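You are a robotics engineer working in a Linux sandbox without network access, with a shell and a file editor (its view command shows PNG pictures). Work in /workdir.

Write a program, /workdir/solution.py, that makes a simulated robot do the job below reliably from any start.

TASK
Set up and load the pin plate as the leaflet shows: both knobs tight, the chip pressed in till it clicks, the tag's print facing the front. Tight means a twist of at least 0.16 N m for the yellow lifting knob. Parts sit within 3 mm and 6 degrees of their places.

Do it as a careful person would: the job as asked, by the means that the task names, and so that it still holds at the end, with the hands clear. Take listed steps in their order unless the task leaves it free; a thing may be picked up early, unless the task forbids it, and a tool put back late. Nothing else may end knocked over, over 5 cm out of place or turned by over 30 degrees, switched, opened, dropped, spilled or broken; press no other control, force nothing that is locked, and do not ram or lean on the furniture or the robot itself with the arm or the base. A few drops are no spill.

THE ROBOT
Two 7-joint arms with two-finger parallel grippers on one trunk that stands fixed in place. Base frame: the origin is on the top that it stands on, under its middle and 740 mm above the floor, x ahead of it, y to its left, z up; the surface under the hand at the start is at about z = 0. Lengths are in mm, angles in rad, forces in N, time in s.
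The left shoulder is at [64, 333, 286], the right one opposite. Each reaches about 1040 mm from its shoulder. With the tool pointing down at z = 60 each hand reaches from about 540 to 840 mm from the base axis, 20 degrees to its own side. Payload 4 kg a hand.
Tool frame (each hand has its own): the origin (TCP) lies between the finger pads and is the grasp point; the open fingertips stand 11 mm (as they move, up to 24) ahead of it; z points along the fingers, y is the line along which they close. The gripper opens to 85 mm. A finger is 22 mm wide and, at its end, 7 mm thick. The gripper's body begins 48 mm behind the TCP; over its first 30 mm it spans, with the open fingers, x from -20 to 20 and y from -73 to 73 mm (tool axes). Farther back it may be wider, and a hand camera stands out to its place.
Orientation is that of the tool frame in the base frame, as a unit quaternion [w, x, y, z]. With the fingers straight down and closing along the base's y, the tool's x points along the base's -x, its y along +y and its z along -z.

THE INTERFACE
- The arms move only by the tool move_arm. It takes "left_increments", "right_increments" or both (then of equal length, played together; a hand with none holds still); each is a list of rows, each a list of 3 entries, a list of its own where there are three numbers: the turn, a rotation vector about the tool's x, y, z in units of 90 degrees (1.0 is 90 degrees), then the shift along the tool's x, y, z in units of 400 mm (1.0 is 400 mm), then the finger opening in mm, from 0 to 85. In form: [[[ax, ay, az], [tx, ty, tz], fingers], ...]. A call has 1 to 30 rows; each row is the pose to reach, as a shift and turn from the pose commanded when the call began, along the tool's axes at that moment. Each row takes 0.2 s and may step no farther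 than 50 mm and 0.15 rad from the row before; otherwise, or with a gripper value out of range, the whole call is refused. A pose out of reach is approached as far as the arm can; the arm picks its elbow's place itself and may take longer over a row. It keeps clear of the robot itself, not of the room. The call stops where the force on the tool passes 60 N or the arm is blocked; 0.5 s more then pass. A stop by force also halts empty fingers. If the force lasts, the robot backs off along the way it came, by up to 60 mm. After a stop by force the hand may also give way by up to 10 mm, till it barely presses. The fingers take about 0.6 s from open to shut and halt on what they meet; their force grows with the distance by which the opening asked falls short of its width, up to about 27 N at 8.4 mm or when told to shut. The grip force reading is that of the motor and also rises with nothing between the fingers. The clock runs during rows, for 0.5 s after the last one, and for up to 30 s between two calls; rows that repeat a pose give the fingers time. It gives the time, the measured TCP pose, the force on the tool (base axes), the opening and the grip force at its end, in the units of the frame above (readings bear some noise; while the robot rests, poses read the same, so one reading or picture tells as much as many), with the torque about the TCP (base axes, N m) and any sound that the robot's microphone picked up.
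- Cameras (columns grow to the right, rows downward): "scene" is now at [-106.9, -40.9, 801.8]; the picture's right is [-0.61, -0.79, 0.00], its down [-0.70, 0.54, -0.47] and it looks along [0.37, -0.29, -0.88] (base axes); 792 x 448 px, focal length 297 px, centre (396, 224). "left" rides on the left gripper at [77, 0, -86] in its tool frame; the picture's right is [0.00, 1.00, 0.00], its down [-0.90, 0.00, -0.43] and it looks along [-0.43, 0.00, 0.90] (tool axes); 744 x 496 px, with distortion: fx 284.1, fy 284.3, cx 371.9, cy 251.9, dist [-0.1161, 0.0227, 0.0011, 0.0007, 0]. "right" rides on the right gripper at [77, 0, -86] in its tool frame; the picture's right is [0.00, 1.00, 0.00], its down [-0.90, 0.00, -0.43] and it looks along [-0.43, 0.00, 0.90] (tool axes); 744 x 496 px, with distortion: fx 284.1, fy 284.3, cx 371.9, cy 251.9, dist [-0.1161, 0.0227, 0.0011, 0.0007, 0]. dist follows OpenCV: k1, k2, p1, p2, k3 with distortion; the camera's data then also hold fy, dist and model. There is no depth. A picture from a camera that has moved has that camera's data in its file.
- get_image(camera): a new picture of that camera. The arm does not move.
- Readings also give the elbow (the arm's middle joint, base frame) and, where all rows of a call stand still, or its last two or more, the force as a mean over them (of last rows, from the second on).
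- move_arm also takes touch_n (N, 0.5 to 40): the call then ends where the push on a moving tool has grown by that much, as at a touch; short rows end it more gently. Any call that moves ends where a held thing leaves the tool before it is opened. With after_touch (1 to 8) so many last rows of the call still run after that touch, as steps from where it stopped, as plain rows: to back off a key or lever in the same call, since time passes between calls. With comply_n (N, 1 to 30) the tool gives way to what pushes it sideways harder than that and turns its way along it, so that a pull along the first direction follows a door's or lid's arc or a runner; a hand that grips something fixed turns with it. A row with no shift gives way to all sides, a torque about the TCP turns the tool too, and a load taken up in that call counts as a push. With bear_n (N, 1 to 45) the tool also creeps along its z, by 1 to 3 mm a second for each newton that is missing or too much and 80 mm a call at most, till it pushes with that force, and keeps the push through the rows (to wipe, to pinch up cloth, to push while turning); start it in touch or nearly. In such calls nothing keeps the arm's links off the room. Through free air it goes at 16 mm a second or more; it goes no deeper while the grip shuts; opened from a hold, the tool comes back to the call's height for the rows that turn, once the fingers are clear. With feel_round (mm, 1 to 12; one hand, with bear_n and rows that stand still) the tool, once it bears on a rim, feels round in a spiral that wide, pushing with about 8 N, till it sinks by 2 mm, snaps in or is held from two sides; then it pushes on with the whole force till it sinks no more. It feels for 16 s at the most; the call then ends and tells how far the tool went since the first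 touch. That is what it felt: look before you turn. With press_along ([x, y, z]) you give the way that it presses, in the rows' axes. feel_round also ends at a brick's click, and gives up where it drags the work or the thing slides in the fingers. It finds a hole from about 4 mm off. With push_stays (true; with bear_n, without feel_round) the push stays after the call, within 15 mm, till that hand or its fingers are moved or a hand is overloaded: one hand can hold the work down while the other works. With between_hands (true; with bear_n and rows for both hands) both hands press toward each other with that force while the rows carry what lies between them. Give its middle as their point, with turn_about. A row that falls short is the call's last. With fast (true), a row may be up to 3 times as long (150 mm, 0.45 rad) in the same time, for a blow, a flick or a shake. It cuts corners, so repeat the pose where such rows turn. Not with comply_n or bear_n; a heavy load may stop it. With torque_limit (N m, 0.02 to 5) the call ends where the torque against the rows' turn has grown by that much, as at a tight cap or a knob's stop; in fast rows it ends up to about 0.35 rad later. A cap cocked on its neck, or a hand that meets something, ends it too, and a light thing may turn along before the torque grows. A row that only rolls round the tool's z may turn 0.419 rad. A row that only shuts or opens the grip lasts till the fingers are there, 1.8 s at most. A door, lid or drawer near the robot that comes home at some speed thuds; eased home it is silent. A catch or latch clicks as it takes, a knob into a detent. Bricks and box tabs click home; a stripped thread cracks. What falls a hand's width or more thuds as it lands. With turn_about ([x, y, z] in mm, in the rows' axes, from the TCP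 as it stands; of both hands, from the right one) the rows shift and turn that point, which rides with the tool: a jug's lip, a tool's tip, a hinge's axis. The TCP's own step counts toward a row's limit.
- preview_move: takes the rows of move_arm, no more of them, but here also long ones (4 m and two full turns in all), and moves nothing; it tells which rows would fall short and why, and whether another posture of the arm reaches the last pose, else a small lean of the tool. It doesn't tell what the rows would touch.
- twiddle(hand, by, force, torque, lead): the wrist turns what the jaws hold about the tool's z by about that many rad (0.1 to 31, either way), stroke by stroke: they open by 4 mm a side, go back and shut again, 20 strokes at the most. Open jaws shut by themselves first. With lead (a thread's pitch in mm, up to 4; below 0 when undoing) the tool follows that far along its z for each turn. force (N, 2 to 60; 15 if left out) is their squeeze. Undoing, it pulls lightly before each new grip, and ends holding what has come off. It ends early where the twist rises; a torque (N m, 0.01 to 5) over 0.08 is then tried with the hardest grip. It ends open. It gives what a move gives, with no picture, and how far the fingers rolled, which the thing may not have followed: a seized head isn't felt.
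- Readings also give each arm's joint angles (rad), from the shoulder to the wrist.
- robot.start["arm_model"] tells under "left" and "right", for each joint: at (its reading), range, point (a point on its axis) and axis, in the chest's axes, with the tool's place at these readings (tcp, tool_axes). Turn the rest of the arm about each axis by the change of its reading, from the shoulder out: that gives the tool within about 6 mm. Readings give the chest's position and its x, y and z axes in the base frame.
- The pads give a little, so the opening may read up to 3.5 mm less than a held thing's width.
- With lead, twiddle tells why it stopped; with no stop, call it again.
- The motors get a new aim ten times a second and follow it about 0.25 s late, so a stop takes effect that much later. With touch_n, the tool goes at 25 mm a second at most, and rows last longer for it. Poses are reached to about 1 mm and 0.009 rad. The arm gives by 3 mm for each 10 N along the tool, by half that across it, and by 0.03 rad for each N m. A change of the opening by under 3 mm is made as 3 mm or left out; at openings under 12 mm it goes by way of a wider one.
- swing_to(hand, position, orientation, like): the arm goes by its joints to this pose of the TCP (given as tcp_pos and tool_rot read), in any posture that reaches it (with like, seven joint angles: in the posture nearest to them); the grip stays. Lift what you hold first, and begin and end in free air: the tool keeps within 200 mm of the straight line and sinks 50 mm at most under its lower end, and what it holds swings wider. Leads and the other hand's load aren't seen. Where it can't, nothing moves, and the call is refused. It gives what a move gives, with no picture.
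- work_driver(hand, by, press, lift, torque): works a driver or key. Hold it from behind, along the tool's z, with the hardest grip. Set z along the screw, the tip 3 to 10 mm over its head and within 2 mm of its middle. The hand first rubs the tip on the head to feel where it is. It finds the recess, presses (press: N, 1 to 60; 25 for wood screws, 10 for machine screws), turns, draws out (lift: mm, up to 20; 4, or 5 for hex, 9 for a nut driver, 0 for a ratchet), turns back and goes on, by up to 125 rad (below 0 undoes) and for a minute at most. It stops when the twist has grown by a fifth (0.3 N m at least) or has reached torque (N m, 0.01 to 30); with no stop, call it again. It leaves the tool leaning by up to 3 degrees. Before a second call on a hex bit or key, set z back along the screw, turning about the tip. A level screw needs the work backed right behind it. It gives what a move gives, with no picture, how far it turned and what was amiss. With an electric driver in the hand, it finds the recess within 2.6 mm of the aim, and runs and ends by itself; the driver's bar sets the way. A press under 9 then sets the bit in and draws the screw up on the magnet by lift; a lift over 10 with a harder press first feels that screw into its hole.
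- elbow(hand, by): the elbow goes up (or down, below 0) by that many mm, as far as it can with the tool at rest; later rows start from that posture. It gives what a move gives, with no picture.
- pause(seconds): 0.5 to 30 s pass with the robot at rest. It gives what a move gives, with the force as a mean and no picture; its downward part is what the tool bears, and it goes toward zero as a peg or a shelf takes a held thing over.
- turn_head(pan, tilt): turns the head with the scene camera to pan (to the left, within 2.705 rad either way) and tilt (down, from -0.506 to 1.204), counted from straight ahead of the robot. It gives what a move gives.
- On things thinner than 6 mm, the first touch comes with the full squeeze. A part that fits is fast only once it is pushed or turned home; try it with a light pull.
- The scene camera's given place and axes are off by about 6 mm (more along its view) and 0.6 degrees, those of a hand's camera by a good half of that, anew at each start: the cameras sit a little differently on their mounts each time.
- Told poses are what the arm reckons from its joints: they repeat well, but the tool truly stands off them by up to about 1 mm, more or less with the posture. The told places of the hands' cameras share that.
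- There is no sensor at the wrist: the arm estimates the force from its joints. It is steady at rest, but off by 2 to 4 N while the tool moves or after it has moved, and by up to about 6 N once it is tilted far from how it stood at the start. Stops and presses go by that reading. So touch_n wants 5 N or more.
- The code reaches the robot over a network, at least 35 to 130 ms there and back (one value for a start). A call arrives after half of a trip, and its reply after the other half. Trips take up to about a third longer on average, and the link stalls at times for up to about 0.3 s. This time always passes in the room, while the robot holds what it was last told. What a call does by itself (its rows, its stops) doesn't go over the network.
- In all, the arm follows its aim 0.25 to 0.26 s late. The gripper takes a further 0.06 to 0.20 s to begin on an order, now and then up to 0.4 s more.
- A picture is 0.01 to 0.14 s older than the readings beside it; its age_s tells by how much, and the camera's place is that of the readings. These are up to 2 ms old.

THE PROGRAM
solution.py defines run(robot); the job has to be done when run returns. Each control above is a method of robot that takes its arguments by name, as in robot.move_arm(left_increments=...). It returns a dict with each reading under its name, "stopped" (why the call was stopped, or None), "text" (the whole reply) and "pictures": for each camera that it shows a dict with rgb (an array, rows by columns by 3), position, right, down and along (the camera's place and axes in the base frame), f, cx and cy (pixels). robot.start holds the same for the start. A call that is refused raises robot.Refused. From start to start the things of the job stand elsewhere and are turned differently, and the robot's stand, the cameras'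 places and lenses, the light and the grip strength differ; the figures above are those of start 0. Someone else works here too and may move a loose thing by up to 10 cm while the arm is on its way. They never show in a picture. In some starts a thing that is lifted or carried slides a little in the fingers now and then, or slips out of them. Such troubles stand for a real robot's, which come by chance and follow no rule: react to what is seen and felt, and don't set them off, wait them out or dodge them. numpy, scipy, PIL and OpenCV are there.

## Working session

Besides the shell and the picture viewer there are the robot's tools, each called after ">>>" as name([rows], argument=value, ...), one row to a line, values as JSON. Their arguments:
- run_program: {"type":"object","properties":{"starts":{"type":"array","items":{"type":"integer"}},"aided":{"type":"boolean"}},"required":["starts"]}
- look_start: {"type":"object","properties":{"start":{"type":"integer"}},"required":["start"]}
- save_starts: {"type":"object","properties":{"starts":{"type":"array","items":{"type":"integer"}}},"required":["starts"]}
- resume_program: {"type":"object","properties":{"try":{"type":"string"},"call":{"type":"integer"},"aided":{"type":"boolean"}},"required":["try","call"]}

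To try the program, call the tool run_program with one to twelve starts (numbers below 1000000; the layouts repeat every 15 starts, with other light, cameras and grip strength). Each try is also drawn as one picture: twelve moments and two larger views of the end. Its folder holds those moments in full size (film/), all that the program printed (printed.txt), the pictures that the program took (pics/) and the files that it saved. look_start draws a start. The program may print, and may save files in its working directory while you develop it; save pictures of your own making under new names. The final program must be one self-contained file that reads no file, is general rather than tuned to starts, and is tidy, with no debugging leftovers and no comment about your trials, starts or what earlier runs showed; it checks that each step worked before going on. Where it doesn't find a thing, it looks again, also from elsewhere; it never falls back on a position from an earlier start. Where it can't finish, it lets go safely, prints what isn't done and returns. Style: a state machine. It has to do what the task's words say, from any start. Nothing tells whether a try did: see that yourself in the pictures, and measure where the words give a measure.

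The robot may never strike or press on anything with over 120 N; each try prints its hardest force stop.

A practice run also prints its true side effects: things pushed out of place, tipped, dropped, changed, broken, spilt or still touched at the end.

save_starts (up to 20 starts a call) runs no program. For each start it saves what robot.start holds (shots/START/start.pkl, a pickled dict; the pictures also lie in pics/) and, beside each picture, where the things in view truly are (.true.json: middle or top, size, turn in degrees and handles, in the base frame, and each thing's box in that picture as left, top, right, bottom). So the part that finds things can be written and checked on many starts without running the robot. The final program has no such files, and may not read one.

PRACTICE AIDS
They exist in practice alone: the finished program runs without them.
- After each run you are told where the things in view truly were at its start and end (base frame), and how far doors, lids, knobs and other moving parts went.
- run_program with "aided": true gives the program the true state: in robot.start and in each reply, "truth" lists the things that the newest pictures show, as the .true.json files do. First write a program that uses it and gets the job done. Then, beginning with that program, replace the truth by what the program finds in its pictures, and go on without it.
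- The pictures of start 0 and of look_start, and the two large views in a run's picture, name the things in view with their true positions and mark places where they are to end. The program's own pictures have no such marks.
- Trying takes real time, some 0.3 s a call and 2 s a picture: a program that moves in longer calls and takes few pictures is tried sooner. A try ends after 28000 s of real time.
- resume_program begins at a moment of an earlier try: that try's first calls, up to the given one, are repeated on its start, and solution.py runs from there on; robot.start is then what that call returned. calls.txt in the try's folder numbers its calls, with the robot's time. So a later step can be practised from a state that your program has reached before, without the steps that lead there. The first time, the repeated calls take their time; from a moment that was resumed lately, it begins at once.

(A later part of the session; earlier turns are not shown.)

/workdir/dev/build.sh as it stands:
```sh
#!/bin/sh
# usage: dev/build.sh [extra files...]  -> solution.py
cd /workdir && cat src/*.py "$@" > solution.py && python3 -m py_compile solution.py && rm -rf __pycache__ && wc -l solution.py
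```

>>> run_program(starts=[30,32,38], aided=true)

```text
start 30: the program crashed; ended at 7 s after 4 calls; force stops 0; side effects: none; picture: runs/016_start30/film.png
truly, at the start (base frame, mm): nest pin middle [286.0, -668.0, 25.0], turned 90.0 degrees; nest pin middle [286.0, -632.0, 25.0], turned 90.0 degrees; nest pin middle [250.0, -668.0, 25.0], turned 90.0 degrees; nest pin middle [286.0, -148.0, 25.0], turned 90.0 degrees; nest pin middle [286.0, -112.0, 25.0], turned 90.0 degrees; nest pin middle [250.0, -148.0, 25.0], turned 90.0 degrees; nest pin middle [250.0, -632.0, 25.0], turned 90.0 degrees; nest pin middle [214.0, -668.0, 25.0], turned 90.0 degrees; nest pin middle [214.0, -632.0, 25.0], turned 90.0 degrees; nest pin middle [250.0, -112.0, 25.0], turned 90.0 degrees; nest pin middle [214.0, -148.0, 25.0], turned 90.0 degrees; nest pin middle [214.0, -112.0, 25.0], turned 90.0 degrees; brass billet middle [343.0, -739.0, 30.0], turned 109.0 degrees; aluminium billet middle [286.0, 40.0, 30.0], turned -28.0 degrees; aluminium billet middle [-38.0, -703.0, 30.0], turned 36.0 degrees; brass billet middle [344.0, -316.0, 30.0], turned 36.0 degrees
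truly, at the end (base frame, mm): nest pin middle [286.0, -668.0, 25.0], turned 90.0 degrees; nest pin middle [286.0, -632.0, 25.0], turned 90.0 degrees; nest pin middle [250.0, -668.0, 25.0], turned 90.0 degrees; nest pin middle [286.0, -148.0, 25.0], turned 90.0 degrees; nest pin middle [286.0, -112.0, 25.0], turned 90.0 degrees; nest pin middle [250.0, -148.0, 25.0], turned 90.0 degrees; nest pin middle [250.0, -632.0, 25.0], turned 90.0 degrees; nest pin middle [214.0, -668.0, 25.0], turned 90.0 degrees; nest pin middle [214.0, -632.0, 25.0], turned 90.0 degrees; nest pin middle [250.0, -112.0, 25.0], turned 90.0 degrees; nest pin middle [214.0, -148.0, 25.0], turned 90.0 degrees; nest pin middle [214.0, -112.0, 25.0], turned 90.0 degrees; brass billet middle [343.0, -739.0, 30.0], turned 109.0 degrees; aluminium billet middle [286.0, 40.0, 30.0], turned -28.0 degrees; aluminium billet middle [-38.0, -703.0, 30.0], turned 36.0 degrees; brass billet middle [344.0, -316.0, 30.0], turned 36.0 degrees
Traceback (most recent call last):
  File "solution.py", line 1671, in run
    Job(robot).run()
    ~~~~~~~~~~~~~~^^
  File "solution.py", line 1369, in run
    state = state()
  File "solution.py", line 1715, in g
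    return f(self)
  File "solution.py", line 1392, in survey
    views = cell.look_around(70.0 * (self.fruitless > 1))
  File "solution.py", line 1245, in look_around
    views.append(self.picture(hand))
                 ~~~~~~~~~~~~^^^^^^
  File "solution.py", line 1212, in picture
    return View(hand.call("get_image", camera=hand.side)["pictures"][hand.side], hand, self.mounts[hand.side])
                ~~~~~~~~~^^^^^^^^^^^^^^^^^^^^^^^^^^^^^^^
  File "solution.py", line 1701, in call
    log('    %d t%.0f picture %d' % (COUNT[0], r['clock'], len(PICS)), self.side, 'truth', truth_near(self.pos - 20 * UP, 90) if len(truth_near(self.pos - 20 * UP, 90)) < 3 else '...')
                                               ~^^^^^^^^^
KeyError: 'clock'

start 32: the program crashed; ended at 8 s after 4 calls; force stops 0; side effects: none; picture: runs/016_start32/film.png
truly, at the start (base frame, mm): nest pin middle [286.0, -668.0, 25.0], turned 90.0 degrees; nest pin middle [286.0, -632.0, 25.0], turned 90.0 degrees; nest pin middle [250.0, -668.0, 25.0], turned 90.0 degrees; nest pin middle [286.0, -148.0, 25.0], turned 90.0 degrees; nest pin middle [286.0, -112.0, 25.0], turned 90.0 degrees; nest pin middle [250.0, -148.0, 25.0], turned 90.0 degrees; nest pin middle [250.0, -632.0, 25.0], turned 90.0 degrees; nest pin middle [214.0, -668.0, 25.0], turned 90.0 degrees; nest pin middle [207.0, -594.0, 6.0], turned 5.0 degrees; nest pin middle [250.0, -112.0, 25.0], turned 90.0 degrees; nest pin middle [214.0, -148.0, 25.0], turned 90.0 degrees; nest pin middle [214.0, -112.0, 25.0], turned 90.0 degrees; brass billet middle [47.0, -774.0, 30.0], turned 32.0 degrees; aluminium billet middle [31.0, -107.0, 30.0], turned 83.0 degrees; aluminium billet middle [317.0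, -537.0, 30.0], turned 56.0 degrees; brass billet middle [110.0, -203.0, 30.0], turned 72.0 degrees
truly, at the end (base frame, mm): nest pin middle [286.0, -668.0, 25.0], turned 90.0 degrees; nest pin middle [286.0, -632.0, 25.0], turned 90.0 degrees; nest pin middle [250.0, -668.0, 25.0], turned 90.0 degrees; nest pin middle [286.0, -148.0, 25.0], turned 90.0 degrees; nest pin middle [286.0, -112.0, 25.0], turned 90.0 degrees; nest pin middle [250.0, -148.0, 25.0], turned 90.0 degrees; nest pin middle [250.0, -632.0, 25.0], turned 90.0 degrees; nest pin middle [214.0, -668.0, 25.0], turned 90.0 degrees; nest pin middle [207.0, -594.0, 6.0], turned 5.0 degrees; nest pin middle [250.0, -112.0, 25.0], turned 90.0 degrees; nest pin middle [214.0, -148.0, 25.0], turned 90.0 degrees; nest pin middle [214.0, -112.0, 25.0], turned 90.0 degrees; brass billet middle [47.0, -774.0, 30.0], turned 32.0 degrees; aluminium billet middle [31.0, -107.0, 30.0], turned 83.0 degrees; aluminium billet middle [317.0, -537.0, 30.0], turned 56.0 degrees; brass billet middle [110.0, -203.0, 30.0], turned 72.0 degrees
Traceback (most recent call last):
  File "solution.py", line 1671, in run
    Job(robot).run()
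    ~~~~~~~~~~~~~~^^
  File "solution.py", line 1369, in run
    state = state()
  File "solution.py", line 1715, in g
    return f(self)
  File "solution.py", line 1392, in survey
    views = cell.look_around(70.0 * (self.fruitless > 1))
  File "solution.py", line 1245, in look_around
    views.append(self.picture(hand))
                 ~~~~~~~~~~~~^^^^^^
  File "solution.py", line 1212, in picture
    return View(hand.call("get_image", camera=hand.side)["pictures"][hand.side], hand, self.mounts[hand.side])
                ~~~~~~~~~^^^^^^^^^^^^^^^^^^^^^^^^^^^^^^^
  File "solution.py", line 1701, in call
    log('    %d t%.0f picture %d' % (COUNT[0], r['clock'], len(PICS)), self.side, 'truth', truth_near(self.pos - 20 * UP, 90) if len(truth_near(self.pos - 20 * UP, 90)) < 3 else '...')
                                               ~^^^^^^^^^
KeyError: 'clock'

start 38: the program crashed; ended at 8 s after 4 calls; force stops 0; side effects: none; picture: runs/016_start38/film.png
truly, at the start (base frame, mm): nest pin middle [286.0, -768.0, 25.0], turned 90.0 degrees; nest pin middle [286.0, -732.0, 25.0], turned 90.0 degrees; nest pin middle [250.0, -768.0, 25.0], turned 90.0 degrees; nest pin middle [286.0, -248.0, 25.0], turned 90.0 degrees; nest pin middle [286.0, -212.0, 25.0], turned 90.0 degrees; nest pin middle [250.0, -248.0, 25.0], turned 90.0 degrees; nest pin middle [250.0, -732.0, 25.0], turned 90.0 degrees; nest pin middle [214.0, -768.0, 25.0], turned 90.0 degrees; nest pin middle [214.0, -732.0, 25.0], turned 90.0 degrees; nest pin middle [250.0, -212.0, 25.0], turned 90.0 degrees; nest pin middle [214.0, -248.0, 25.0], turned 90.0 degrees; nest pin middle [214.0, -212.0, 25.0], turned 90.0 degrees; brass billet middle [175.0, -835.0, 30.0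], turned -33.0 degrees; aluminium billet middle [152.0, -130.0, 30.0], turned -4.0 degrees; aluminium billet middle [113.0, -692.0, 30.0], turned 136.0 degrees; brass billet middle [53.0, -424.0, 30.0], turned -47.0 degrees
truly, at the end (base frame, mm): nest pin middle [286.0, -768.0, 25.0], turned 90.0 degrees; nest pin middle [286.0, -732.0, 25.0], turned 90.0 degrees; nest pin middle [250.0, -768.0, 25.0], turned 90.0 degrees; nest pin middle [286.0, -248.0, 25.0], turned 90.0 degrees; nest pin middle [286.0, -212.0, 25.0], turned 90.0 degrees; nest pin middle [250.0, -248.0, 25.0], turned 90.0 degrees; nest pin middle [250.0, -732.0, 25.0], turned 90.0 degrees; nest pin middle [214.0, -768.0, 25.0], turned 90.0 degrees; nest pin middle [214.0, -732.0, 25.0], turned 90.0 degrees; nest pin middle [250.0, -212.0, 25.0], turned 90.0 degrees; nest pin middle [214.0, -248.0, 25.0], turned 90.0 degrees; nest pin middle [214.0, -212.0, 25.0], turned 90.0 degrees; brass billet middle [175.0, -835.0, 30.0], turned -33.0 degrees; aluminium billet middle [152.0, -130.0, 30.0], turned -4.0 degrees; aluminium billet middle [113.0, -692.0, 30.0], turned 136.0 degrees; brass billet middle [53.0, -424.0, 30.0], turned -47.0 degrees
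Traceback (most recent call last):
  File "solution.py", line 1671, in run
    Job(robot).run()
    ~~~~~~~~~~~~~~^^
  File "solution.py", line 1369, in run
    state = state()
  File "solution.py", line 1715, in g
    return f(self)
  File "solution.py", line 1392, in survey
    views = cell.look_around(70.0 * (self.fruitless > 1))
  File "solution.py", line 1245, in look_around
    views.append(self.picture(hand))
                 ~~~~~~~~~~~~^^^^^^
  File "solution.py", line 1212, in picture
    return View(hand.call("get_image", camera=hand.side)["pictures"][hand.side], hand, self.mounts[hand.side])
                ~~~~~~~~~^^^^^^^^^^^^^^^^^^^^^^^^^^^^^^^
  File "solution.py", line 1701, in call
    log('    %d t%.0f picture %d' % (COUNT[0], r['clock'], len(PICS)), self.side, 'truth', truth_near(self.pos - 20 * UP, 90) if len(truth_near(self.pos - 20 * UP, 90)) < 3 else '...')
                                               ~^^^^^^^^^
KeyError: 'clock'
```

```bash
cd /workdir && sed -i "s/(COUNT\[0\], r\['clock'\], len(PICS))/(COUNT[0], self.readings['clock'], len(PICS))/" dev/trace.py && dev/build.sh dev/trace.py && cat runs/016_start30/log.txt
```

```text
1747 solution.py
SURVEY
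    1 t4 swing l   pos [406.4 413.5 333.6] F [1.  0.3 1.8] T [-0.02  0.15  0.05] op 85.3 gf 0.0 q [ 1.81 -0.6   1.4   1.68  0.59  1.58  2.52]  
    2 t5 move_ r 2  pos [ 168.6 -662.7  336. ] F [ 0.  -0.1  0.1] T [ 0.01  0.03 -0.01] op 85.3 gf 0.0 q   
    3 t7 swing r   pos [ 148.5 -671.7  307.4] F [ 0.6 -0.7  1.1] T [ 0.    0.19 -0.07] op 85.3 gf 0.1 q [-0.36  0.23  1.11  1.72 -0.12  1.34 -1.82]  
  plate None {'right': array([0., 0., 0., 0., 0., 0.]), 'left': array([0., 0., 0., 0., 0., 0.])} None
  parts []
  done [] cpu 0.0
```

>>> run_program(starts=[30,32,38], aided=true)

```text
start 30: the program ran to its end; ended at 399 s after 177 calls; force stops 0; side effects: none; picture: runs/017_start30/film.png
truly, at the start (base frame, mm): nest pin middle [286.0, -668.0, 25.0], turned 90.0 degrees; nest pin middle [286.0, -632.0, 25.0], turned 90.0 degrees; nest pin middle [250.0, -668.0, 25.0], turned 90.0 degrees; nest pin middle [286.0, -148.0, 25.0], turned 90.0 degrees; nest pin middle [286.0, -112.0, 25.0], turned 90.0 degrees; nest pin middle [250.0, -148.0, 25.0], turned 90.0 degrees; nest pin middle [250.0, -632.0, 25.0], turned 90.0 degrees; nest pin middle [214.0, -668.0, 25.0], turned 90.0 degrees; nest pin middle [214.0, -632.0, 25.0], turned 90.0 degrees; nest pin middle [250.0, -112.0, 25.0], turned 90.0 degrees; nest pin middle [214.0, -148.0, 25.0], turned 90.0 degrees; nest pin middle [214.0, -112.0, 25.0], turned 90.0 degrees; brass billet middle [343.0, -739.0, 30.0], turned 109.0 degrees; aluminium billet middle [286.0, 40.0, 30.0], turned -28.0 degrees; aluminium billet middle [-38.0, -703.0, 30.0], turned 36.0 degrees; brass billet middle [344.0, -316.0, 30.0], turned 36.0 degrees
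truly, at the end (base frame, mm): nest pin middle [231.0, -557.0, 21.0], turned 83.0 degrees; nest pin middle [219.0, -285.0, 41.0], turned 95.0 degrees; nest pin middle [250.0, -668.0, 25.0], turned 90.0 degrees; nest pin middle [286.0, -148.0, 25.0], turned 90.0 degrees; nest pin middle [286.0, -112.0, 25.0], turned 90.0 degrees; nest pin middle [250.0, -148.0, 25.0], turned 90.0 degrees; nest pin middle [250.0, -632.0, 25.0], turned 90.0 degrees; nest pin middle [214.0, -668.0, 25.0], turned 90.0 degrees; nest pin middle [214.0, -632.0, 25.0], turned 90.0 degrees; nest pin middle [250.0, -112.0, 25.0], turned 90.0 degrees; nest pin middle [214.0, -148.0, 25.0], turned 90.0 degrees; nest pin middle [214.0, -112.0, 25.0], turned 90.0 degrees; brass billet middle [343.0, -739.0, 30.0], turned 109.0 degrees; aluminium billet middle [286.0, 40.0, 30.0], turned -28.0 degrees; aluminium billet middle [-38.0, -703.0, 30.0], turned 36.0 degrees; brass billet middle [344.0, -316.0, 30.0], turned 36.0 degrees
carry: swing_to was refused: it found no way there; nothing moved
carry: swing_to was refused: it found no way there; nothing moved
carry: swing_to was refused: it found no way there; nothing moved
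carry: swing_to was refused: it found no way there; nothing moved
carry: swing_to was refused: it found no way there; nothing moved
carry: swing_to was refused: it found no way there; nothing moved
Not done: the pin at (-69, 52) on the plate.
Not done: the pin at (-35, 72) on the plate.
Not done: the pin at (-35, 32) on the plate.
Not done: the pin at (-60, -27) on the plate.
Not done: the pin at (-60, -77) on the plate.
Not done: the pin at (-17, -52) on the plate.
Not done: the pin at (32, 77) on the plate.
Not done: the pin at (32, 27) on the plate.
Not done: the pin at (23, -52) on the plate.
Not done: the pin at (75, 52) on the plate.
Not done: the pin at (57, -32) on the plate.
Not done: the pin at (57, -72) on the plate.
Not done: the knob at (-0, 130) on the plate.
Not done: the tag at (-68, -122) on the plate.
Not done: the chip at (66, 128) on the plate.
Not done: the knob at (0, -130) on the plate.
Not done: the brass billet at (-46, 52) on the plate.
Not done: the aluminium billet at (-46, -52) on the plate.
Not done: the aluminium billet at (46, 52) on the plate.
Not done: the brass billet at (46, -52) on the plate.

start 32: the program ran to its end; ended at 460 s after 164 calls; force stops 0; side effects: none; picture: runs/017_start32/film.png
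truly, at the start (base frame, mm): nest pin middle [286.0, -668.0, 25.0], turned 90.0 degrees; nest pin middle [286.0, -632.0, 25.0], turned 90.0 degrees; nest pin middle [250.0, -668.0, 25.0], turned 90.0 degrees; nest pin middle [286.0, -148.0, 25.0], turned 90.0 degrees; nest pin middle [286.0, -112.0, 25.0], turned 90.0 degrees; nest pin middle [250.0, -148.0, 25.0], turned 90.0 degrees; nest pin middle [250.0, -632.0, 25.0], turned 90.0 degrees; nest pin middle [214.0, -668.0, 25.0], turned 90.0 degrees; nest pin middle [207.0, -594.0, 6.0], turned 5.0 degrees; nest pin middle [250.0, -112.0, 25.0], turned 90.0 degrees; nest pin middle [214.0, -148.0, 25.0], turned 90.0 degrees; nest pin middle [214.0, -112.0, 25.0], turned 90.0 degrees; brass billet middle [47.0, -774.0, 30.0], turned 32.0 degrees; aluminium billet middle [31.0, -107.0, 30.0], turned 83.0 degrees; aluminium billet middle [317.0, -537.0, 30.0], turned 56.0 degrees; brass billet middle [110.0, -203.0, 30.0], turned 72.0 degrees
truly, at the end (base frame, mm): nest pin middle [286.0, -668.0, 25.0], turned 90.0 degrees; nest pin middle [286.0, -632.0, 25.0], turned 90.0 degrees; nest pin middle [250.0, -668.0, 25.0], turned 90.0 degrees; nest pin middle [355.0, -305.0, 21.0], turned 59.0 degrees; nest pin middle [286.0, -112.0, 25.0], turned 90.0 degrees; nest pin middle [250.0, -148.0, 25.0], turned 90.0 degrees; nest pin middle [250.0, -632.0, 25.0], turned 90.0 degrees; nest pin middle [214.0, -668.0, 25.0], turned 90.0 degrees; nest pin middle [249.0, -564.0, 6.0], turned -122.0 degrees; nest pin middle [250.0, -112.0, 25.0], turned 90.0 degrees; nest pin middle [214.0, -148.0, 25.0], turned 90.0 degrees; nest pin middle [214.0, -112.0, 25.0], turned 90.0 degrees; brass billet middle [47.0,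 -774.0, 30.0], turned 32.0 degrees; aluminium billet middle [31.0, -107.0, 30.0], turned 83.0 degrees; aluminium billet middle [317.0, -537.0, 30.0], turned 56.0 degrees; brass billet middle [110.0, -203.0, 30.0], turned 72.0 degrees
lift: the left arm fell short: stopped in row 3 (left hand): the held thing left the tool; the commanded pose is now the measured one
survey: the left arm did not arrive: stopped (left hand): the held thing left the tool; the commanded pose is now the measured one
carry: swing_to was refused: it found no way there; nothing moved
carry: swing_to was refused: it found no way there; nothing moved
carry: swing_to was refused: it found no way there; nothing moved
carry: swing_to was refused: it found no way there; nothing moved
Not done: the pin at (-69, 52) on the plate.
Not done: the pin at (-35, 72) on the plate.
Not done: the pin at (-35, 32) on the plate.
Not done: the pin at (-60, -27) on the plate.
Not done: the pin at (-60, -77) on the plate.
Not done: the pin at (-17, -52) on the plate.
Not done: the pin at (32, 77) on the plate.
Not done: the pin at (32, 27) on the plate.
Not done: the pin at (23, -52) on the plate.
Not done: the pin at (75, 52) on the plate.
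Not done: the pin at (57, -32) on the plate.
Not done: the pin at (57, -72) on the plate.
Not done: the knob at (0, 130) on the plate.
Not done: the tag at (-68, -122) on the plate.
Not done: the chip at (66, 128) on the plate.
Not done: the knob at (-0, -130) on the plate.
Not done: the brass billet at (-46, 52) on the plate.
Not done: the aluminium billet at (-46, -52) on the plate.
Not done: the aluminium billet at (46, 52) on the plate.
Not done: the brass billet at (46, -52) on the plate.

start 38: the program ran to its end; ended at 1119 s after 662 calls; force stops 0; side effects: none; picture: runs/017_start38/film.png
truly, at the start (base frame, mm): nest pin middle [286.0, -768.0, 25.0], turned 90.0 degrees; nest pin middle [286.0, -732.0, 25.0], turned 90.0 degrees; nest pin middle [250.0, -768.0, 25.0], turned 90.0 degrees; nest pin middle [286.0, -248.0, 25.0], turned 90.0 degrees; nest pin middle [286.0, -212.0, 25.0], turned 90.0 degrees; nest pin middle [250.0, -248.0, 25.0], turned 90.0 degrees; nest pin middle [250.0, -732.0, 25.0], turned 90.0 degrees; nest pin middle [214.0, -768.0, 25.0], turned 90.0 degrees; nest pin middle [214.0, -732.0, 25.0], turned 90.0 degrees; nest pin middle [250.0, -212.0, 25.0], turned 90.0 degrees; nest pin middle [214.0, -248.0, 25.0], turned 90.0 degrees; nest pin middle [214.0, -212.0, 25.0], turned 90.0 degrees; brass billet middle [175.0, -835.0, 30.0], turned -33.0 degrees; aluminium billet middle [152.0, -130.0, 30.0], turned -4.0 degrees; aluminium billet middle [113.0, -692.0, 30.0], turned 136.0 degrees; brass billet middle [53.0, -424.0, 30.0], turned -47.0 degrees
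truly, at the end (base frame, mm): nest pin middle [140.0, -567.0, 29.0], turned 105.0 degrees; nest pin middle [224.0, -542.0, 29.0], turned 60.0 degrees; nest pin middle [166.0, -418.0, 29.0], turned 120.0 degrees; nest pin middle [131.0, -438.0, 29.0], turned 89.0 degrees; nest pin middle [165.0, -458.0, 29.0], turned 106.0 degrees; nest pin middle [183.0, -542.0, 29.0], turned 75.0 degrees; nest pin middle [232.0, -463.0, 29.0], turned 75.0 degrees; nest pin middle [140.0, -517.0, 29.0], turned 75.0 degrees; nest pin middle [275.0, -438.0, 29.0], turned 105.0 degrees; nest pin middle [232.0, -413.0, 29.0], turned 120.0 degrees; nest pin middle [257.0, -561.0, 29.0], turned -15.0 degrees; brass billet middle [155.0, -439.0, 50.0], turned 57.0 degrees; aluminium billet middle [154.0, -544.0, 50.0], turned 42.0 degrees; aluminium billet middle [247.0, -438.0, 50.0], turned 166.0 degrees; brass billet middle [246.0, -542.0, 50.0], turned -77.0 degrees; green order tag middle [132.0, -612.0, 31.0], turned 90.0 degrees
The pin plate is set up and loaded.
```

View /workdir/runs/017_start38/film.png

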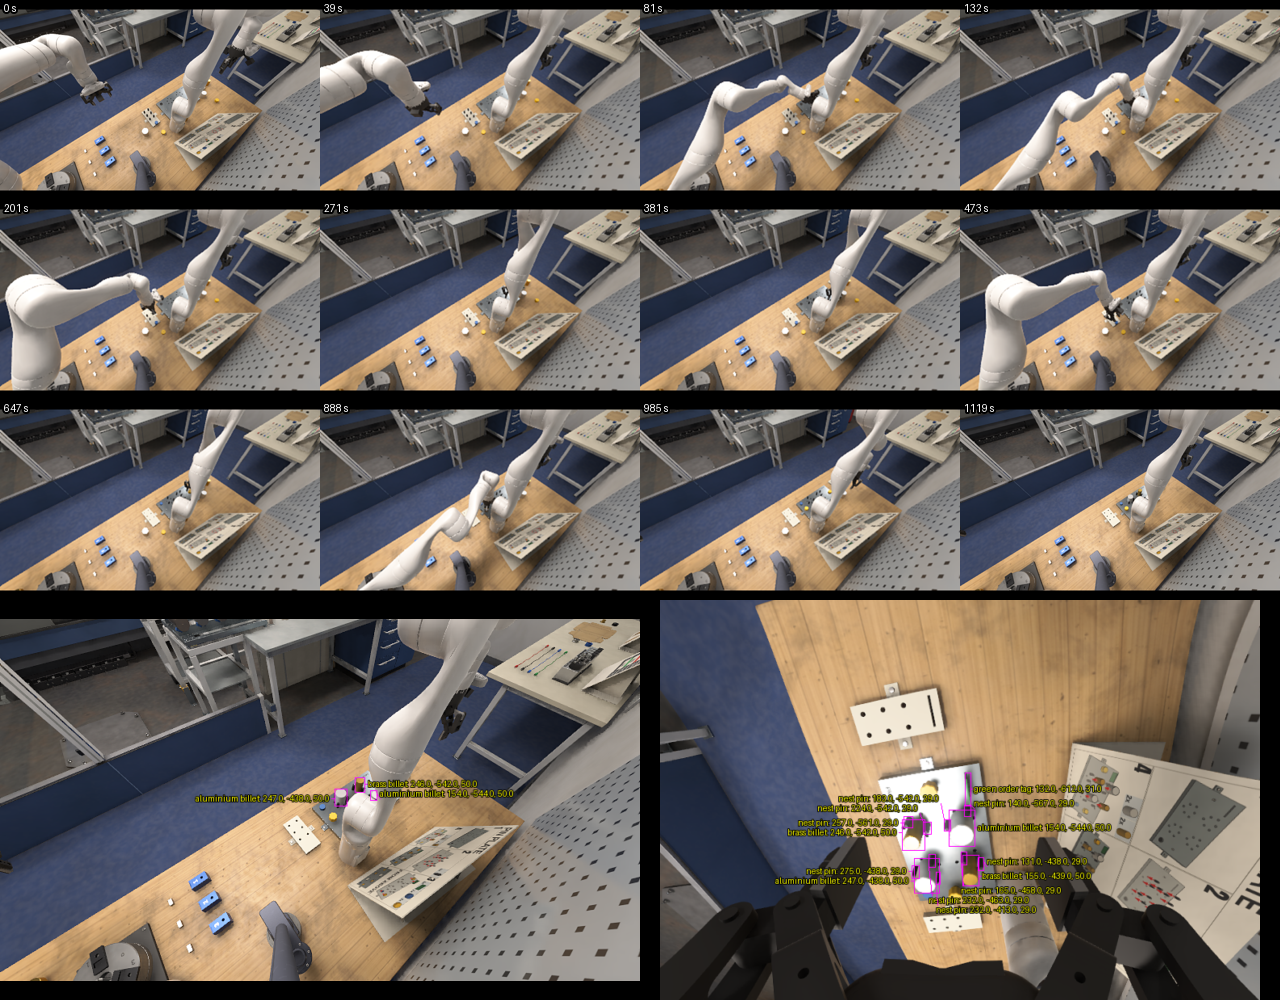

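```bash
cd /workdir; cut -c1-260 runs/017_start30/log.txt | head -75
```

```text
SURVEY
    1 t4 swing l   pos [406.4 413.5 333.6] F [1.  0.3 1.8] T [-0.02  0.15  0.05] op 85.3 gf 0.0 q [ 1.81 -0.6   1.4   1.68  0.59  1.58  2.52]  
    2 t5 move_ r 2  pos [ 168.6 -662.7  336. ] F [ 0.  -0.1  0.1] T [ 0.01  0.03 -0.01] op 85.3 gf 0.0 q   
    3 t7 swing r   pos [ 148.5 -671.7  307.4] F [ 0.6 -0.7  1.1] T [ 0.    0.19 -0.07] op 85.3 gf 0.1 q [-0.36  0.23  1.11  1.72 -0.12  1.34 -1.82]  
    4 t7 picture 0 right truth []
    5 t10 swing r   pos [  88.3 -503.3  293.8] F [ 1.1 -1.4  0.5] T [0.19 0.28 0.  ] op 85.3 gf 0.0 q [-0.81 -0.36  0.39  2.16  0.14  1.32 -0.95]  
    6 t10 picture 1 right truth []
    7 t13 swing r   pos [ 268.2 -373.2  243.6] F [-0.8 -1.2  0.3] T [ 0.12  0.05 -0.01] op 85.3 gf 0.1 q [-0.19 -0.15  0.02  2.22  0.    1.08 -0.14]  
    8 t13 picture 2 right truth []
    9 t16 swing r   pos [ 264.5 -261.   259. ] F [-0.6 -1.7 -0.2] T [ 0.08  0.13 -0.11] op 85.3 gf 0.1 q [ 0.2  -0.02 -0.12  2.06  0.    1.27  0.02]  
    10 t16 picture 3 right truth []
    11 t18 swing r   pos [ 271.2 -410.4  178. ] F [-0.3 -0.1  1. ] T [-0.05 -0.06 -0.14] op 85.3 gf 0.0 q [-0.42  0.12  0.04  2.23 -0.09  0.95 -0.35]  
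    12 t18 picture 4 right truth []
    13 t21 swing r   pos [ 230.7 -650.7  304.4] F [ 0.2 -0.2 -0.5] T [ 0.07  0.13 -0.06] op 85.3 gf 0.0 q [-1.    0.14  0.1   1.71 -0.02  1.29  0.4 ]  
    14 t21 picture 5 right truth []
    15 t24 swing r   pos [ 132.9 -694.   334. ] F [ 1.2 -0.8  0.1] T [ 0.15  0.31 -0.05] op 85.3 gf 0.0 q [-1.33  0.14  0.05  1.61 -0.01  1.38 -0.36]  
    16 t25 move_ l 2  pos [406.5 413.5 334. ] F [1.  0.2 1.8] T [-0.01  0.15  0.05] op 85.3 gf 0.2 q   
    17 t28 swing l   pos [197.8 -98.2 286.7] F [ 0.5  0.  -1. ] T [-0.01  0.11 -0.07] op 85.3 gf 0.1 q [ 1.57  0.39  0.55  1.49 -0.28  1.35  1.98]  
    18 t28 picture 6 left truth []
    19 t31 swing l   pos [ 262.7 -252.8  192.3] F [ 1.  -1.4  0.6] T [ 0.25  0.11 -0.17] op 85.3 gf 0.0 q [ 1.05  0.77 -0.03  1.15 -0.35  1.18  1.5 ]  
    20 t31 picture 7 left truth []
    21 t37 swing l   pos [256.5 -15.4 297.4] F [ 0.7 -1.3  0.5] T [ 0.3   0.08 -0.05] op 85.3 gf 0.0 q [ 1.11  0.17  0.05  1.7   0.03  1.19 -0.38]  
    22 t37 picture 8 left truth []
  sighting chip [ 265.2  -262.18   21.99] score 0.28 [-0.   -1.01 -1.92] 
  plate Plate(origin=array([ 199.17, -390.16,   -0.51]), yaw=np.float64(-0.0001764978748271177)) {'right': array([ 1.75,  1.74, -4.96, -0.  , -0.  ,  0.01]), 'left': array([ 0.45,  1.28, -0.53, -0.  ,  0.  ,  0.  ])} (array([ -53.65, -359.96,   -0.51]), np.flo
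  parts [('pin', [213, -668, 24], 1), ('pin', [213, -632, 24], 1), ('pin', [249, -668, 24], 1), ('pin', [249, -632, 24], 1), ('pin', [285, -668, 24], 1), ('pin', [285, -632, 24], 1), ('pin', [213, -148, 24], 1), ('pin', [213, -112, 24], 1), ('pin', [249, -148,
  done [0, 0, 0, 0, 0, 0, 0, 0, 0, 0, 0, 0, 0, 0, 0, 0, 0, 0, 0, 0] cpu 4.8
CHOOSE
FETCH pin [ 285.1 -632.2   24.5]->[ 130.5 -338.2   28.5] right c4.6 open24 pick(l56 h-135) place(l56 h180) foot[-24.   0.  32.]
    23 t65 swing l   pos [406.  412.6 333.6] F [ 1.4 -2.3 -2.5] T [0.38 0.23 0.05] op 85.3 gf 0.1 q [ 1.81 -0.61  1.38  1.68  0.6   1.58  2.51]  
    24 t66 move_ r 2  pos [ 133.3 -694.2  333.9] F [ 1.4 -0.9  0.1] T [ 0.14  0.3  -0.04] op 24.4 gf 0.0 q   
    25 t72 swing r   pos [ 293.9 -622.7  118.4] F [-3.8  1.2  0.5] T [-0.19 -0.13  0.38] op 24.4 gf 0.0 q [ 0.23  0.93  0.75  1.94  0.4   0.9  -2.26]  
    26 t72 picture 9 right truth [('nest pin', [286.0, -632.0, 25.0], 0, 90.0)]
  sighted [ 284.92 -631.76   24.49] moved [-0.21  0.42  0.  ] score 0.51 [('nest pin', [286.0, -632.0, 25.0], 0, 90.0)]
    27 t73 move_ r 2  pos [ 293.8 -622.6   73.3] F [-3.4  1.4  1.1] T [-0.11 -0.22  0.13] op 24.4 gf 0.0 q   
    28 t73 picture 10 right truth ...
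  sighted [ 285.04 -631.74   24.49] moved [0.11 0.02 0.  ] score 0.53 [('nest pin', [286.0, -632.0, 25.0], 0, 90.0)]
    29 t74 move_ r 1  pos [ 294.3 -621.8   73.5] F [-3.5  1.7  1. ] T [-0.14 -0.24  0.24] op 24.4 gf 0.0 q   
    30 t76 move_ r 9 {'touch_n': 10} pos [ 294.8 -622.    40.6] F [-3.8  0.1  2.4] T [ 0.06 -0.29  0.27] op 24.4 gf 0.1 q [ 0.2   1.11  0.7   1.92  0.33  0.78 -2.33]  
    31 t78 move_ r 2  pos [ 294.8 -622.    40.6] F [-3.7  0.   2.4] T [ 0.08 -0.3   0.26] op 12.0 gf 29.7 q   
LIFT
    32 t79 move_ r 3  pos [ 294.5 -622.5   57.3] F [-3.8  0.4 -0.9] T [-0.17 -0.03  0.27] op 12.0 gf 29.4 q   
    33 t80 move_ r 3  pos [ 294.5 -622.2  119. ] F [-2.9  0.7 -1.1] T [-0.19  0.02  0.15] op 12.0 gf 29.8 q   
CARRY
    34 t81 swing r   pos [ 225.8 -536.3  134.5] F [-1.8 -0.1  0. ] T [-0.07  0.08 -0.16] op 12.0 gf 30.1 q [ 0.41  0.9   0.78  2.1   0.28  1.01 -2.4 ]  
PRINT carry: swing_to was refused: it found no way there; nothing moved
RECOVER
    35 t82 move_ r 1  pos [ 226.1 -536.7  134.2] F [-1.9 -0.1 -0.1] T [-0.07  0.08 -0.16] op 12.0 gf 30.0 q   
CARRY
    36 t85 swing r   pos [ 355.6 -196.4  118.1] F [-2.1 -0.3  0.5] T [0.14 0.05 0.28] op 12.0 gf 29.8 q [ 1.03  0.95  0.37  1.57  0.22  1.5  -2.62]  
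SEAT
    37 t85 picture 11 right truth [('nest pin', [352.0, -209.0, 102.0], 0, 120.0)]
  bias [-0.21  0.33 -0.1 ] at [ 352.   -210.     20.49]
    38 t85 move_ r 1  pos [ 355.7 -196.8  118.3] F [-2.2 -0.2  0.6] T [0.17 0.03 0.3 ] op 12.0 gf 29.5 q   
    39 t91 move_ r 23 {'touch_n': 8.0} pos [ 356.  -196.8   37.1] F [-2.2  0.7  0.9] T [-0.07 -0.04  0.33] op 12.0 gf 29.7 q [ 1.02  1.11  0.36  1.55  0.17  1.38 -2.65] stopped in row 23 (right hand): the force on the tool changed by as much as was asked; the 
RELEASE
    40 t92 move_ r 2  pos [ 355.9 -196.9   37. ] F [-2.5  0.4  0.1] T [-0.04 -0.04  0.33] op 23.5 gf 0.0 q   
    41 t93 move_ r 3  pos [ 355.6 -197.5   56.8] F [-2.1  1.5  0.4] T [-0.01  0.06  0.33] op 23.5 gf 0.1 q   
    42 t94 move_ r 3  pos [ 355.7 -197.1  119.2] F [-2.8  1.4 -0.3] T [-0.12 -0.02  0.37] op 23.5 gf 0.0 q   
    43 t94 picture 12 right truth [('nest pin', [352.0, -210.0, 21.0], 0, 120.0)]
CHOOSE
FETCH pin [ 351.2 -209.8   20.5]->[ 130.5 -338.2   28.5] right c3.2 open24 pick(l56 h-105) place(l56 h180) foot[-24.   0.  32.]
    44 t110 move_ r 2  pos [ 355.7 -197.1  118.5] F [-3.   1.3 -0.2] T [-0.12 -0.07  0.4 ] op 23.5 gf 0.0 q   
    45 t110 swing r   pos [ 354.7 -196.5  118.5] F [-2.7  1.1 -0.3] T [-0.18 -0.04  0.45] op 23.5 gf 0.2 q [ 1.03  0.95  0.38  1.58  0.22  1.5  -2.61]  
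    46 t110 picture 13 right truth [('nest pin', [352.0, -210.0, 21.0], 0, 120.0)]
  sighted [ 351.13 -209.35   20.49] moved [-0.12  0.48  0.  ] score 0.52 [('nest pin', [352.0, -210.0, 21.0], 0, 120.0)]
    47 t111 move_ r 2  pos [ 354.4 -197.1   69.2] F [-3.3  0.6 -0.2] T [-0.02 -0.09  0.44] op 23.5 gf 0.1 q   
    48 t111 picture 14 right truth [('nest pin', [352.0, -210.0, 21.0], 0, 120.0), ('nest pin', [286.0, -148.0, 25.0], 0, 90.0)]
  sighted [ 351.07 -209.42   20.49] moved [-0.06 -0.07  0.  ] score 0.55 [('nest pin', [352.0, -210.0, 21.0], 0, 120.0)]
    49 t112 move_ r 1  pos [ 354.4 -196.9   69.6] F [-3.3  0.7 -0.1] T [-0.03 -0.07  0.46] op 23.5 gf 0.1 q   
    50 t115 move_ r 9 {'touch_n': 10} pos [ 354.3 -196.7   37.1] F [-2.3  1.2  0.3] T [-0.14 -0.02  0.34] op 23.5 gf 0.1 q [ 1.02  1.11  0.35  1.55  0.18  1.38 -2.66]  
    51 t116 move_ r 2  pos [ 354.3 -196.7   37.2] F [-2.3  1.1  1. ] T [-0.17 -0.01  0.33] op 12.0 gf 29.7 q   
LIFT
    52 t117 move_ r 3  pos [ 354.3 -196.1   53.2] F [-2.1  1.2 -1.3] T [-0.16 -0.04  0.3 ] op 12.0 gf 29.6 q   
    53 t118 move_ r 3  pos [ 354.3 -196.6  118.6] F [-2.4  1.8 -0.1] T [-0.04 -0.11  0.37] op 12.0 gf 29.9 q   
```

```bash
cd /workdir && cut -c1-250 runs/017_start32/log.txt | sed -n '28,62p'; echo ......; grep -n "FETCH\|PRINT" runs/017_start32/log.txt | cut -c1-200
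```

```text
CHOOSE
FETCH pin [ 206.9 -592.5    5.4]L->[ 130.9 -337.2   28.4] left c3.7 open24 pick(l45 h-85) place(l-45 h15) foot[14.  0. 43.]
    23 t59 move_ l 2  pos [257.  -15.9 297.2] F [-1.5 -3.3 -2.9] T [ 0.33 -0.23 -0.12] op 24.1 gf 0.0 q   
    24 t63 swing l   pos [ 204.6 -573.1  104.8] F [-0.9  0.4 -0.8] T [-0.37 -0.27 -0.14] op 24.1 gf 0.1 q [ 1.32  1.26 -0.27  0.64  0.27  0.48 -0.01]  
    25 t63 picture 9 left truth [('nest pin', [207.0, -594.0, 6.0], 90, 5.0)]
  sighted [ 206.09 -591.76    5.44] moved [-0.8   0.73  0.  ] score 0.40 [('nest pin', [207.0, -594.0, 6.0], 90, 5.0)]
    26 t64 move_ l 3  pos [ 204.4 -572.1   40.9] F [-0.5 -0.9 -2.9] T [-0.29 -0.13 -0.02] op 24.1 gf 0.1 q   
    27 t64 picture 10 left truth [('nest pin', [250.0, -632.0, 25.0], 0, 90.0), ('nest pin', [207.0, -594.0, 6.0], 90, 5.0)]
  sighted [ 205.59 -591.65    5.44] moved [-0.5   0.11  0.  ] score 0.39 [('nest pin', [207.0, -594.0, 6.0], 90, 5.0)]
    28 t65 move_ l 1  pos [ 204.5 -572.3   40.3] F [-1.9 -0.2 -2.1] T [-0.34 -0.25 -0.1 ] op 24.1 gf 0.0 q   
    29 t67 move_ l 4 {'touch_n': 10} pos [ 203.6 -572.4   25.8] F [-2.9 -0.1 -2.7] T [-0.51 -0.26  0.05] op 24.1 gf 0.1 q [ 1.31  1.37 -0.27  0.65  0.28  0.36  0.02]  
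    30 t68 move_ l 2  pos [ 204.  -572.6   26.7] F [-2.8 -0.1 -1.9] T [-0.59 -0.34  0.  ] op 11.9 gf 42.2 q   
LIFT
    31 t69 move_ l 3  pos [ 204.1 -572.5   42.4] F [-2.4 -0.8 -5.1] T [-0.64 -0.47 -0.13] op 11.9 gf 41.3 q   
    32 t71 move_ l 3  pos [ 204.4 -572.2  106.1] F [-2.3 -2.6 -3.1] T [-0.1  -0.35  0.04] op 0.0 gf 31.7 q  stopped in row 3 (left hand): the held thing left the tool; the commanded pose is now the measured one 
PRINT lift: the left arm fell short: stopped in row 3 (left hand): the held thing left the tool; the commanded pose is now the measured one
RECOVER
SURVEY
    33 t72 swing l   pos [ 204.4 -572.1  105.8] F [-2.4 -2.5 -3.3] T [-0.13 -0.36  0.05] op 0.0 gf 31.4 q [ 1.3   1.26 -0.29  0.65  0.27  0.48  0.04] stopped (left hand): the held thing left the tool; the commanded pose is now the measured one 
  plate Plate(origin=array([ 199.69, -389.08,   -0.56]), yaw=np.float64(0.0014260408273692605)) {'right': array([ 2.43,  5.11, -4.55, -0.01,  0.  ,  0.  ]), 'left': array([-0.74,  2.98, -1.49,  0.  ,  0.01, -0.  ])} (array([ -26.43, -471.59,   -0.56]
  parts [('pin', [214, -667, 24], 1), ('pin', [250, -667, 24], 1), ('pin', [250, -631, 24], 1), ('pin', [286, -667, 24], 1), ('pin', [286, -631, 24], 1), ('pin', [213, -147, 24], 1), ('pin', [213, -111, 24], 1), ('pin', [249, -147, 24], 1), ('pin', [
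  done [0, 0, 0, 0, 0, 0, 0, 0, 0, 0, 0, 0, 0, 0, 0, 0, 0, 0, 0, 0] cpu 0.0
PRINT survey: the left arm did not arrive: stopped (left hand): the held thing left the tool; the commanded pose is now the measured one
RECOVER
SURVEY
    34 t80 swing l   pos [405.4 413.9 334.1] F [ 0.4 -2.4 -0.7] T [ 0.37  0.11 -0.1 ] op 0.0 gf 31.4 q [-1.25  0.41 -1.43  1.63  0.4   1.46  2.75]  
    35 t81 move_ r 2  pos [ 133.3 -694.3  333.6] F [0.4 0.1 0.4] T [0.02 0.11 0.03] op 85.3 gf 0.0 q   
    36 t85 swing r   pos [ 190.9 -626.8  330.4] F [-2.7 -0.8  0.6] T [-0.06 -0.48  0.12] op 85.3 gf 0.0 q [-1.08  0.03 -0.    1.76  0.09  1.35 -1.52]  
    37 t85 picture 11 right truth []
    38 t89 swing r   pos [  46.1 -439.2  310.5] F [0.5 0.9 0.8] T [-0.13 -0.04 -0.03] op 85.3 gf 0.0 q [-1.66 -0.5   0.02  2.19  0.01  1.46 -0.44]  
    39 t89 picture 12 right truth []
    40 t92 swing r   pos [ 256.3 -370.   246.3] F [-1.1 -0.3  1.3] T [-0.01 -0.22 -0.09] op 85.3 gf 0.1 q [-1.08 -0.24 -0.67  2.22 -0.17  1.12 -0.07]  
    41 t92 picture 13 right truth []
    42 t95 swing r   pos [ 269.5 -277.4  253. ] F [-0.8  0.1  1.2] T [-0.09 -0.27 -0.07] op 85.3 gf 0.0 q [-1.52 -0.18 -1.46  2.06 -0.2   1.29  0.05]  
    43 t95 picture 14 right truth []
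......
29:FETCH pin [ 206.9 -592.5    5.4]L->[ 130.9 -337.2   28.4] left c3.7 open24 pick(l45 h-85) place(l-45 h15) foot[14.  0. 43.]
43:PRINT lift: the left arm fell short: stopped in row 3 (left hand): the held thing left the tool; the commanded pose is now the measured one
50:PRINT survey: the left arm did not arrive: stopped (left hand): the held thing left the tool; the commanded pose is now the measured one
80:FETCH pin [ 285.3 -147.    24.4]->[ 130.9 -337.2   28.4] right c4.7 open24 pick(l56 h135) place(l56 h-180) foot[-24.   0.  32.]
97:PRINT carry: swing_to was refused: it found no way there; nothing moved
113:FETCH pin [ 355.6 -305.    20.4]->[ 130.9 -337.2   28.4] right c3.1 open24 pick(l56 h105) place(l56 h-180) foot[-24.   0.  32.]
128:PRINT carry: swing_to was refused: it found no way there; nothing moved
161:FETCH pin [ 355.7 -305.3   20.4]->[ 130.9 -337.2   28.4] right c4.3 open24 pick(l56 h-120) place(l56 h-180) foot[-24.   0.  32.]
177:PRINT carry: swing_to was refused: it found no way there; nothing moved
210:FETCH pin [ 355.1 -305.2   20.4]->[ 130.9 -337.2   28.4] right c4.3 open24 pick(l56 h-120) place(l56 h-180) foot[-24.   0.  32.]
226:PRINT carry: swing_to was refused: it found no way there; nothing moved
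233:PRINT Not done: the pin at (-69, 52) on the plate.
234:PRINT Not done: the pin at (-35, 72) on the plate.
235:PRINT Not done: the pin at (-35, 32) on the plate.
236:PRINT Not done: the pin at (-60, -27) on the plate.
237:PRINT Not done: the pin at (-60, -77) on the plate.
238:PRINT Not done: the pin at (-17, -52) on the plate.
239:PRINT Not done: the pin at (32, 77) on the plate.
240:PRINT Not done: the pin at (32, 27) on the plate.
241:PRINT Not done: the pin at (23, -52) on the plate.
242:PRINT Not done: the pin at (75, 52) on the plate.
243:PRINT Not done: the pin at (57, -32) on the plate.
244:PRINT Not done: the pin at (57, -72) on the plate.
245:PRINT Not done: the knob at (0, 130) on the plate.
246:PRINT Not done: the tag at (-68, -122) on the plate.
247:PRINT Not done: the chip at (66, 128) on the plate.
248:PRINT Not done: the knob at (-0, -130) on the plate.
249:PRINT Not done: the brass billet at (-46, 52) on the plate.
250:PRINT Not done: the aluminium billet at (-46, -52) on the plate.
251:PRINT Not done: the aluminium billet at (46, 52) on the plate.
252:PRINT Not done: the brass billet at (46, -52) on the plate.
```

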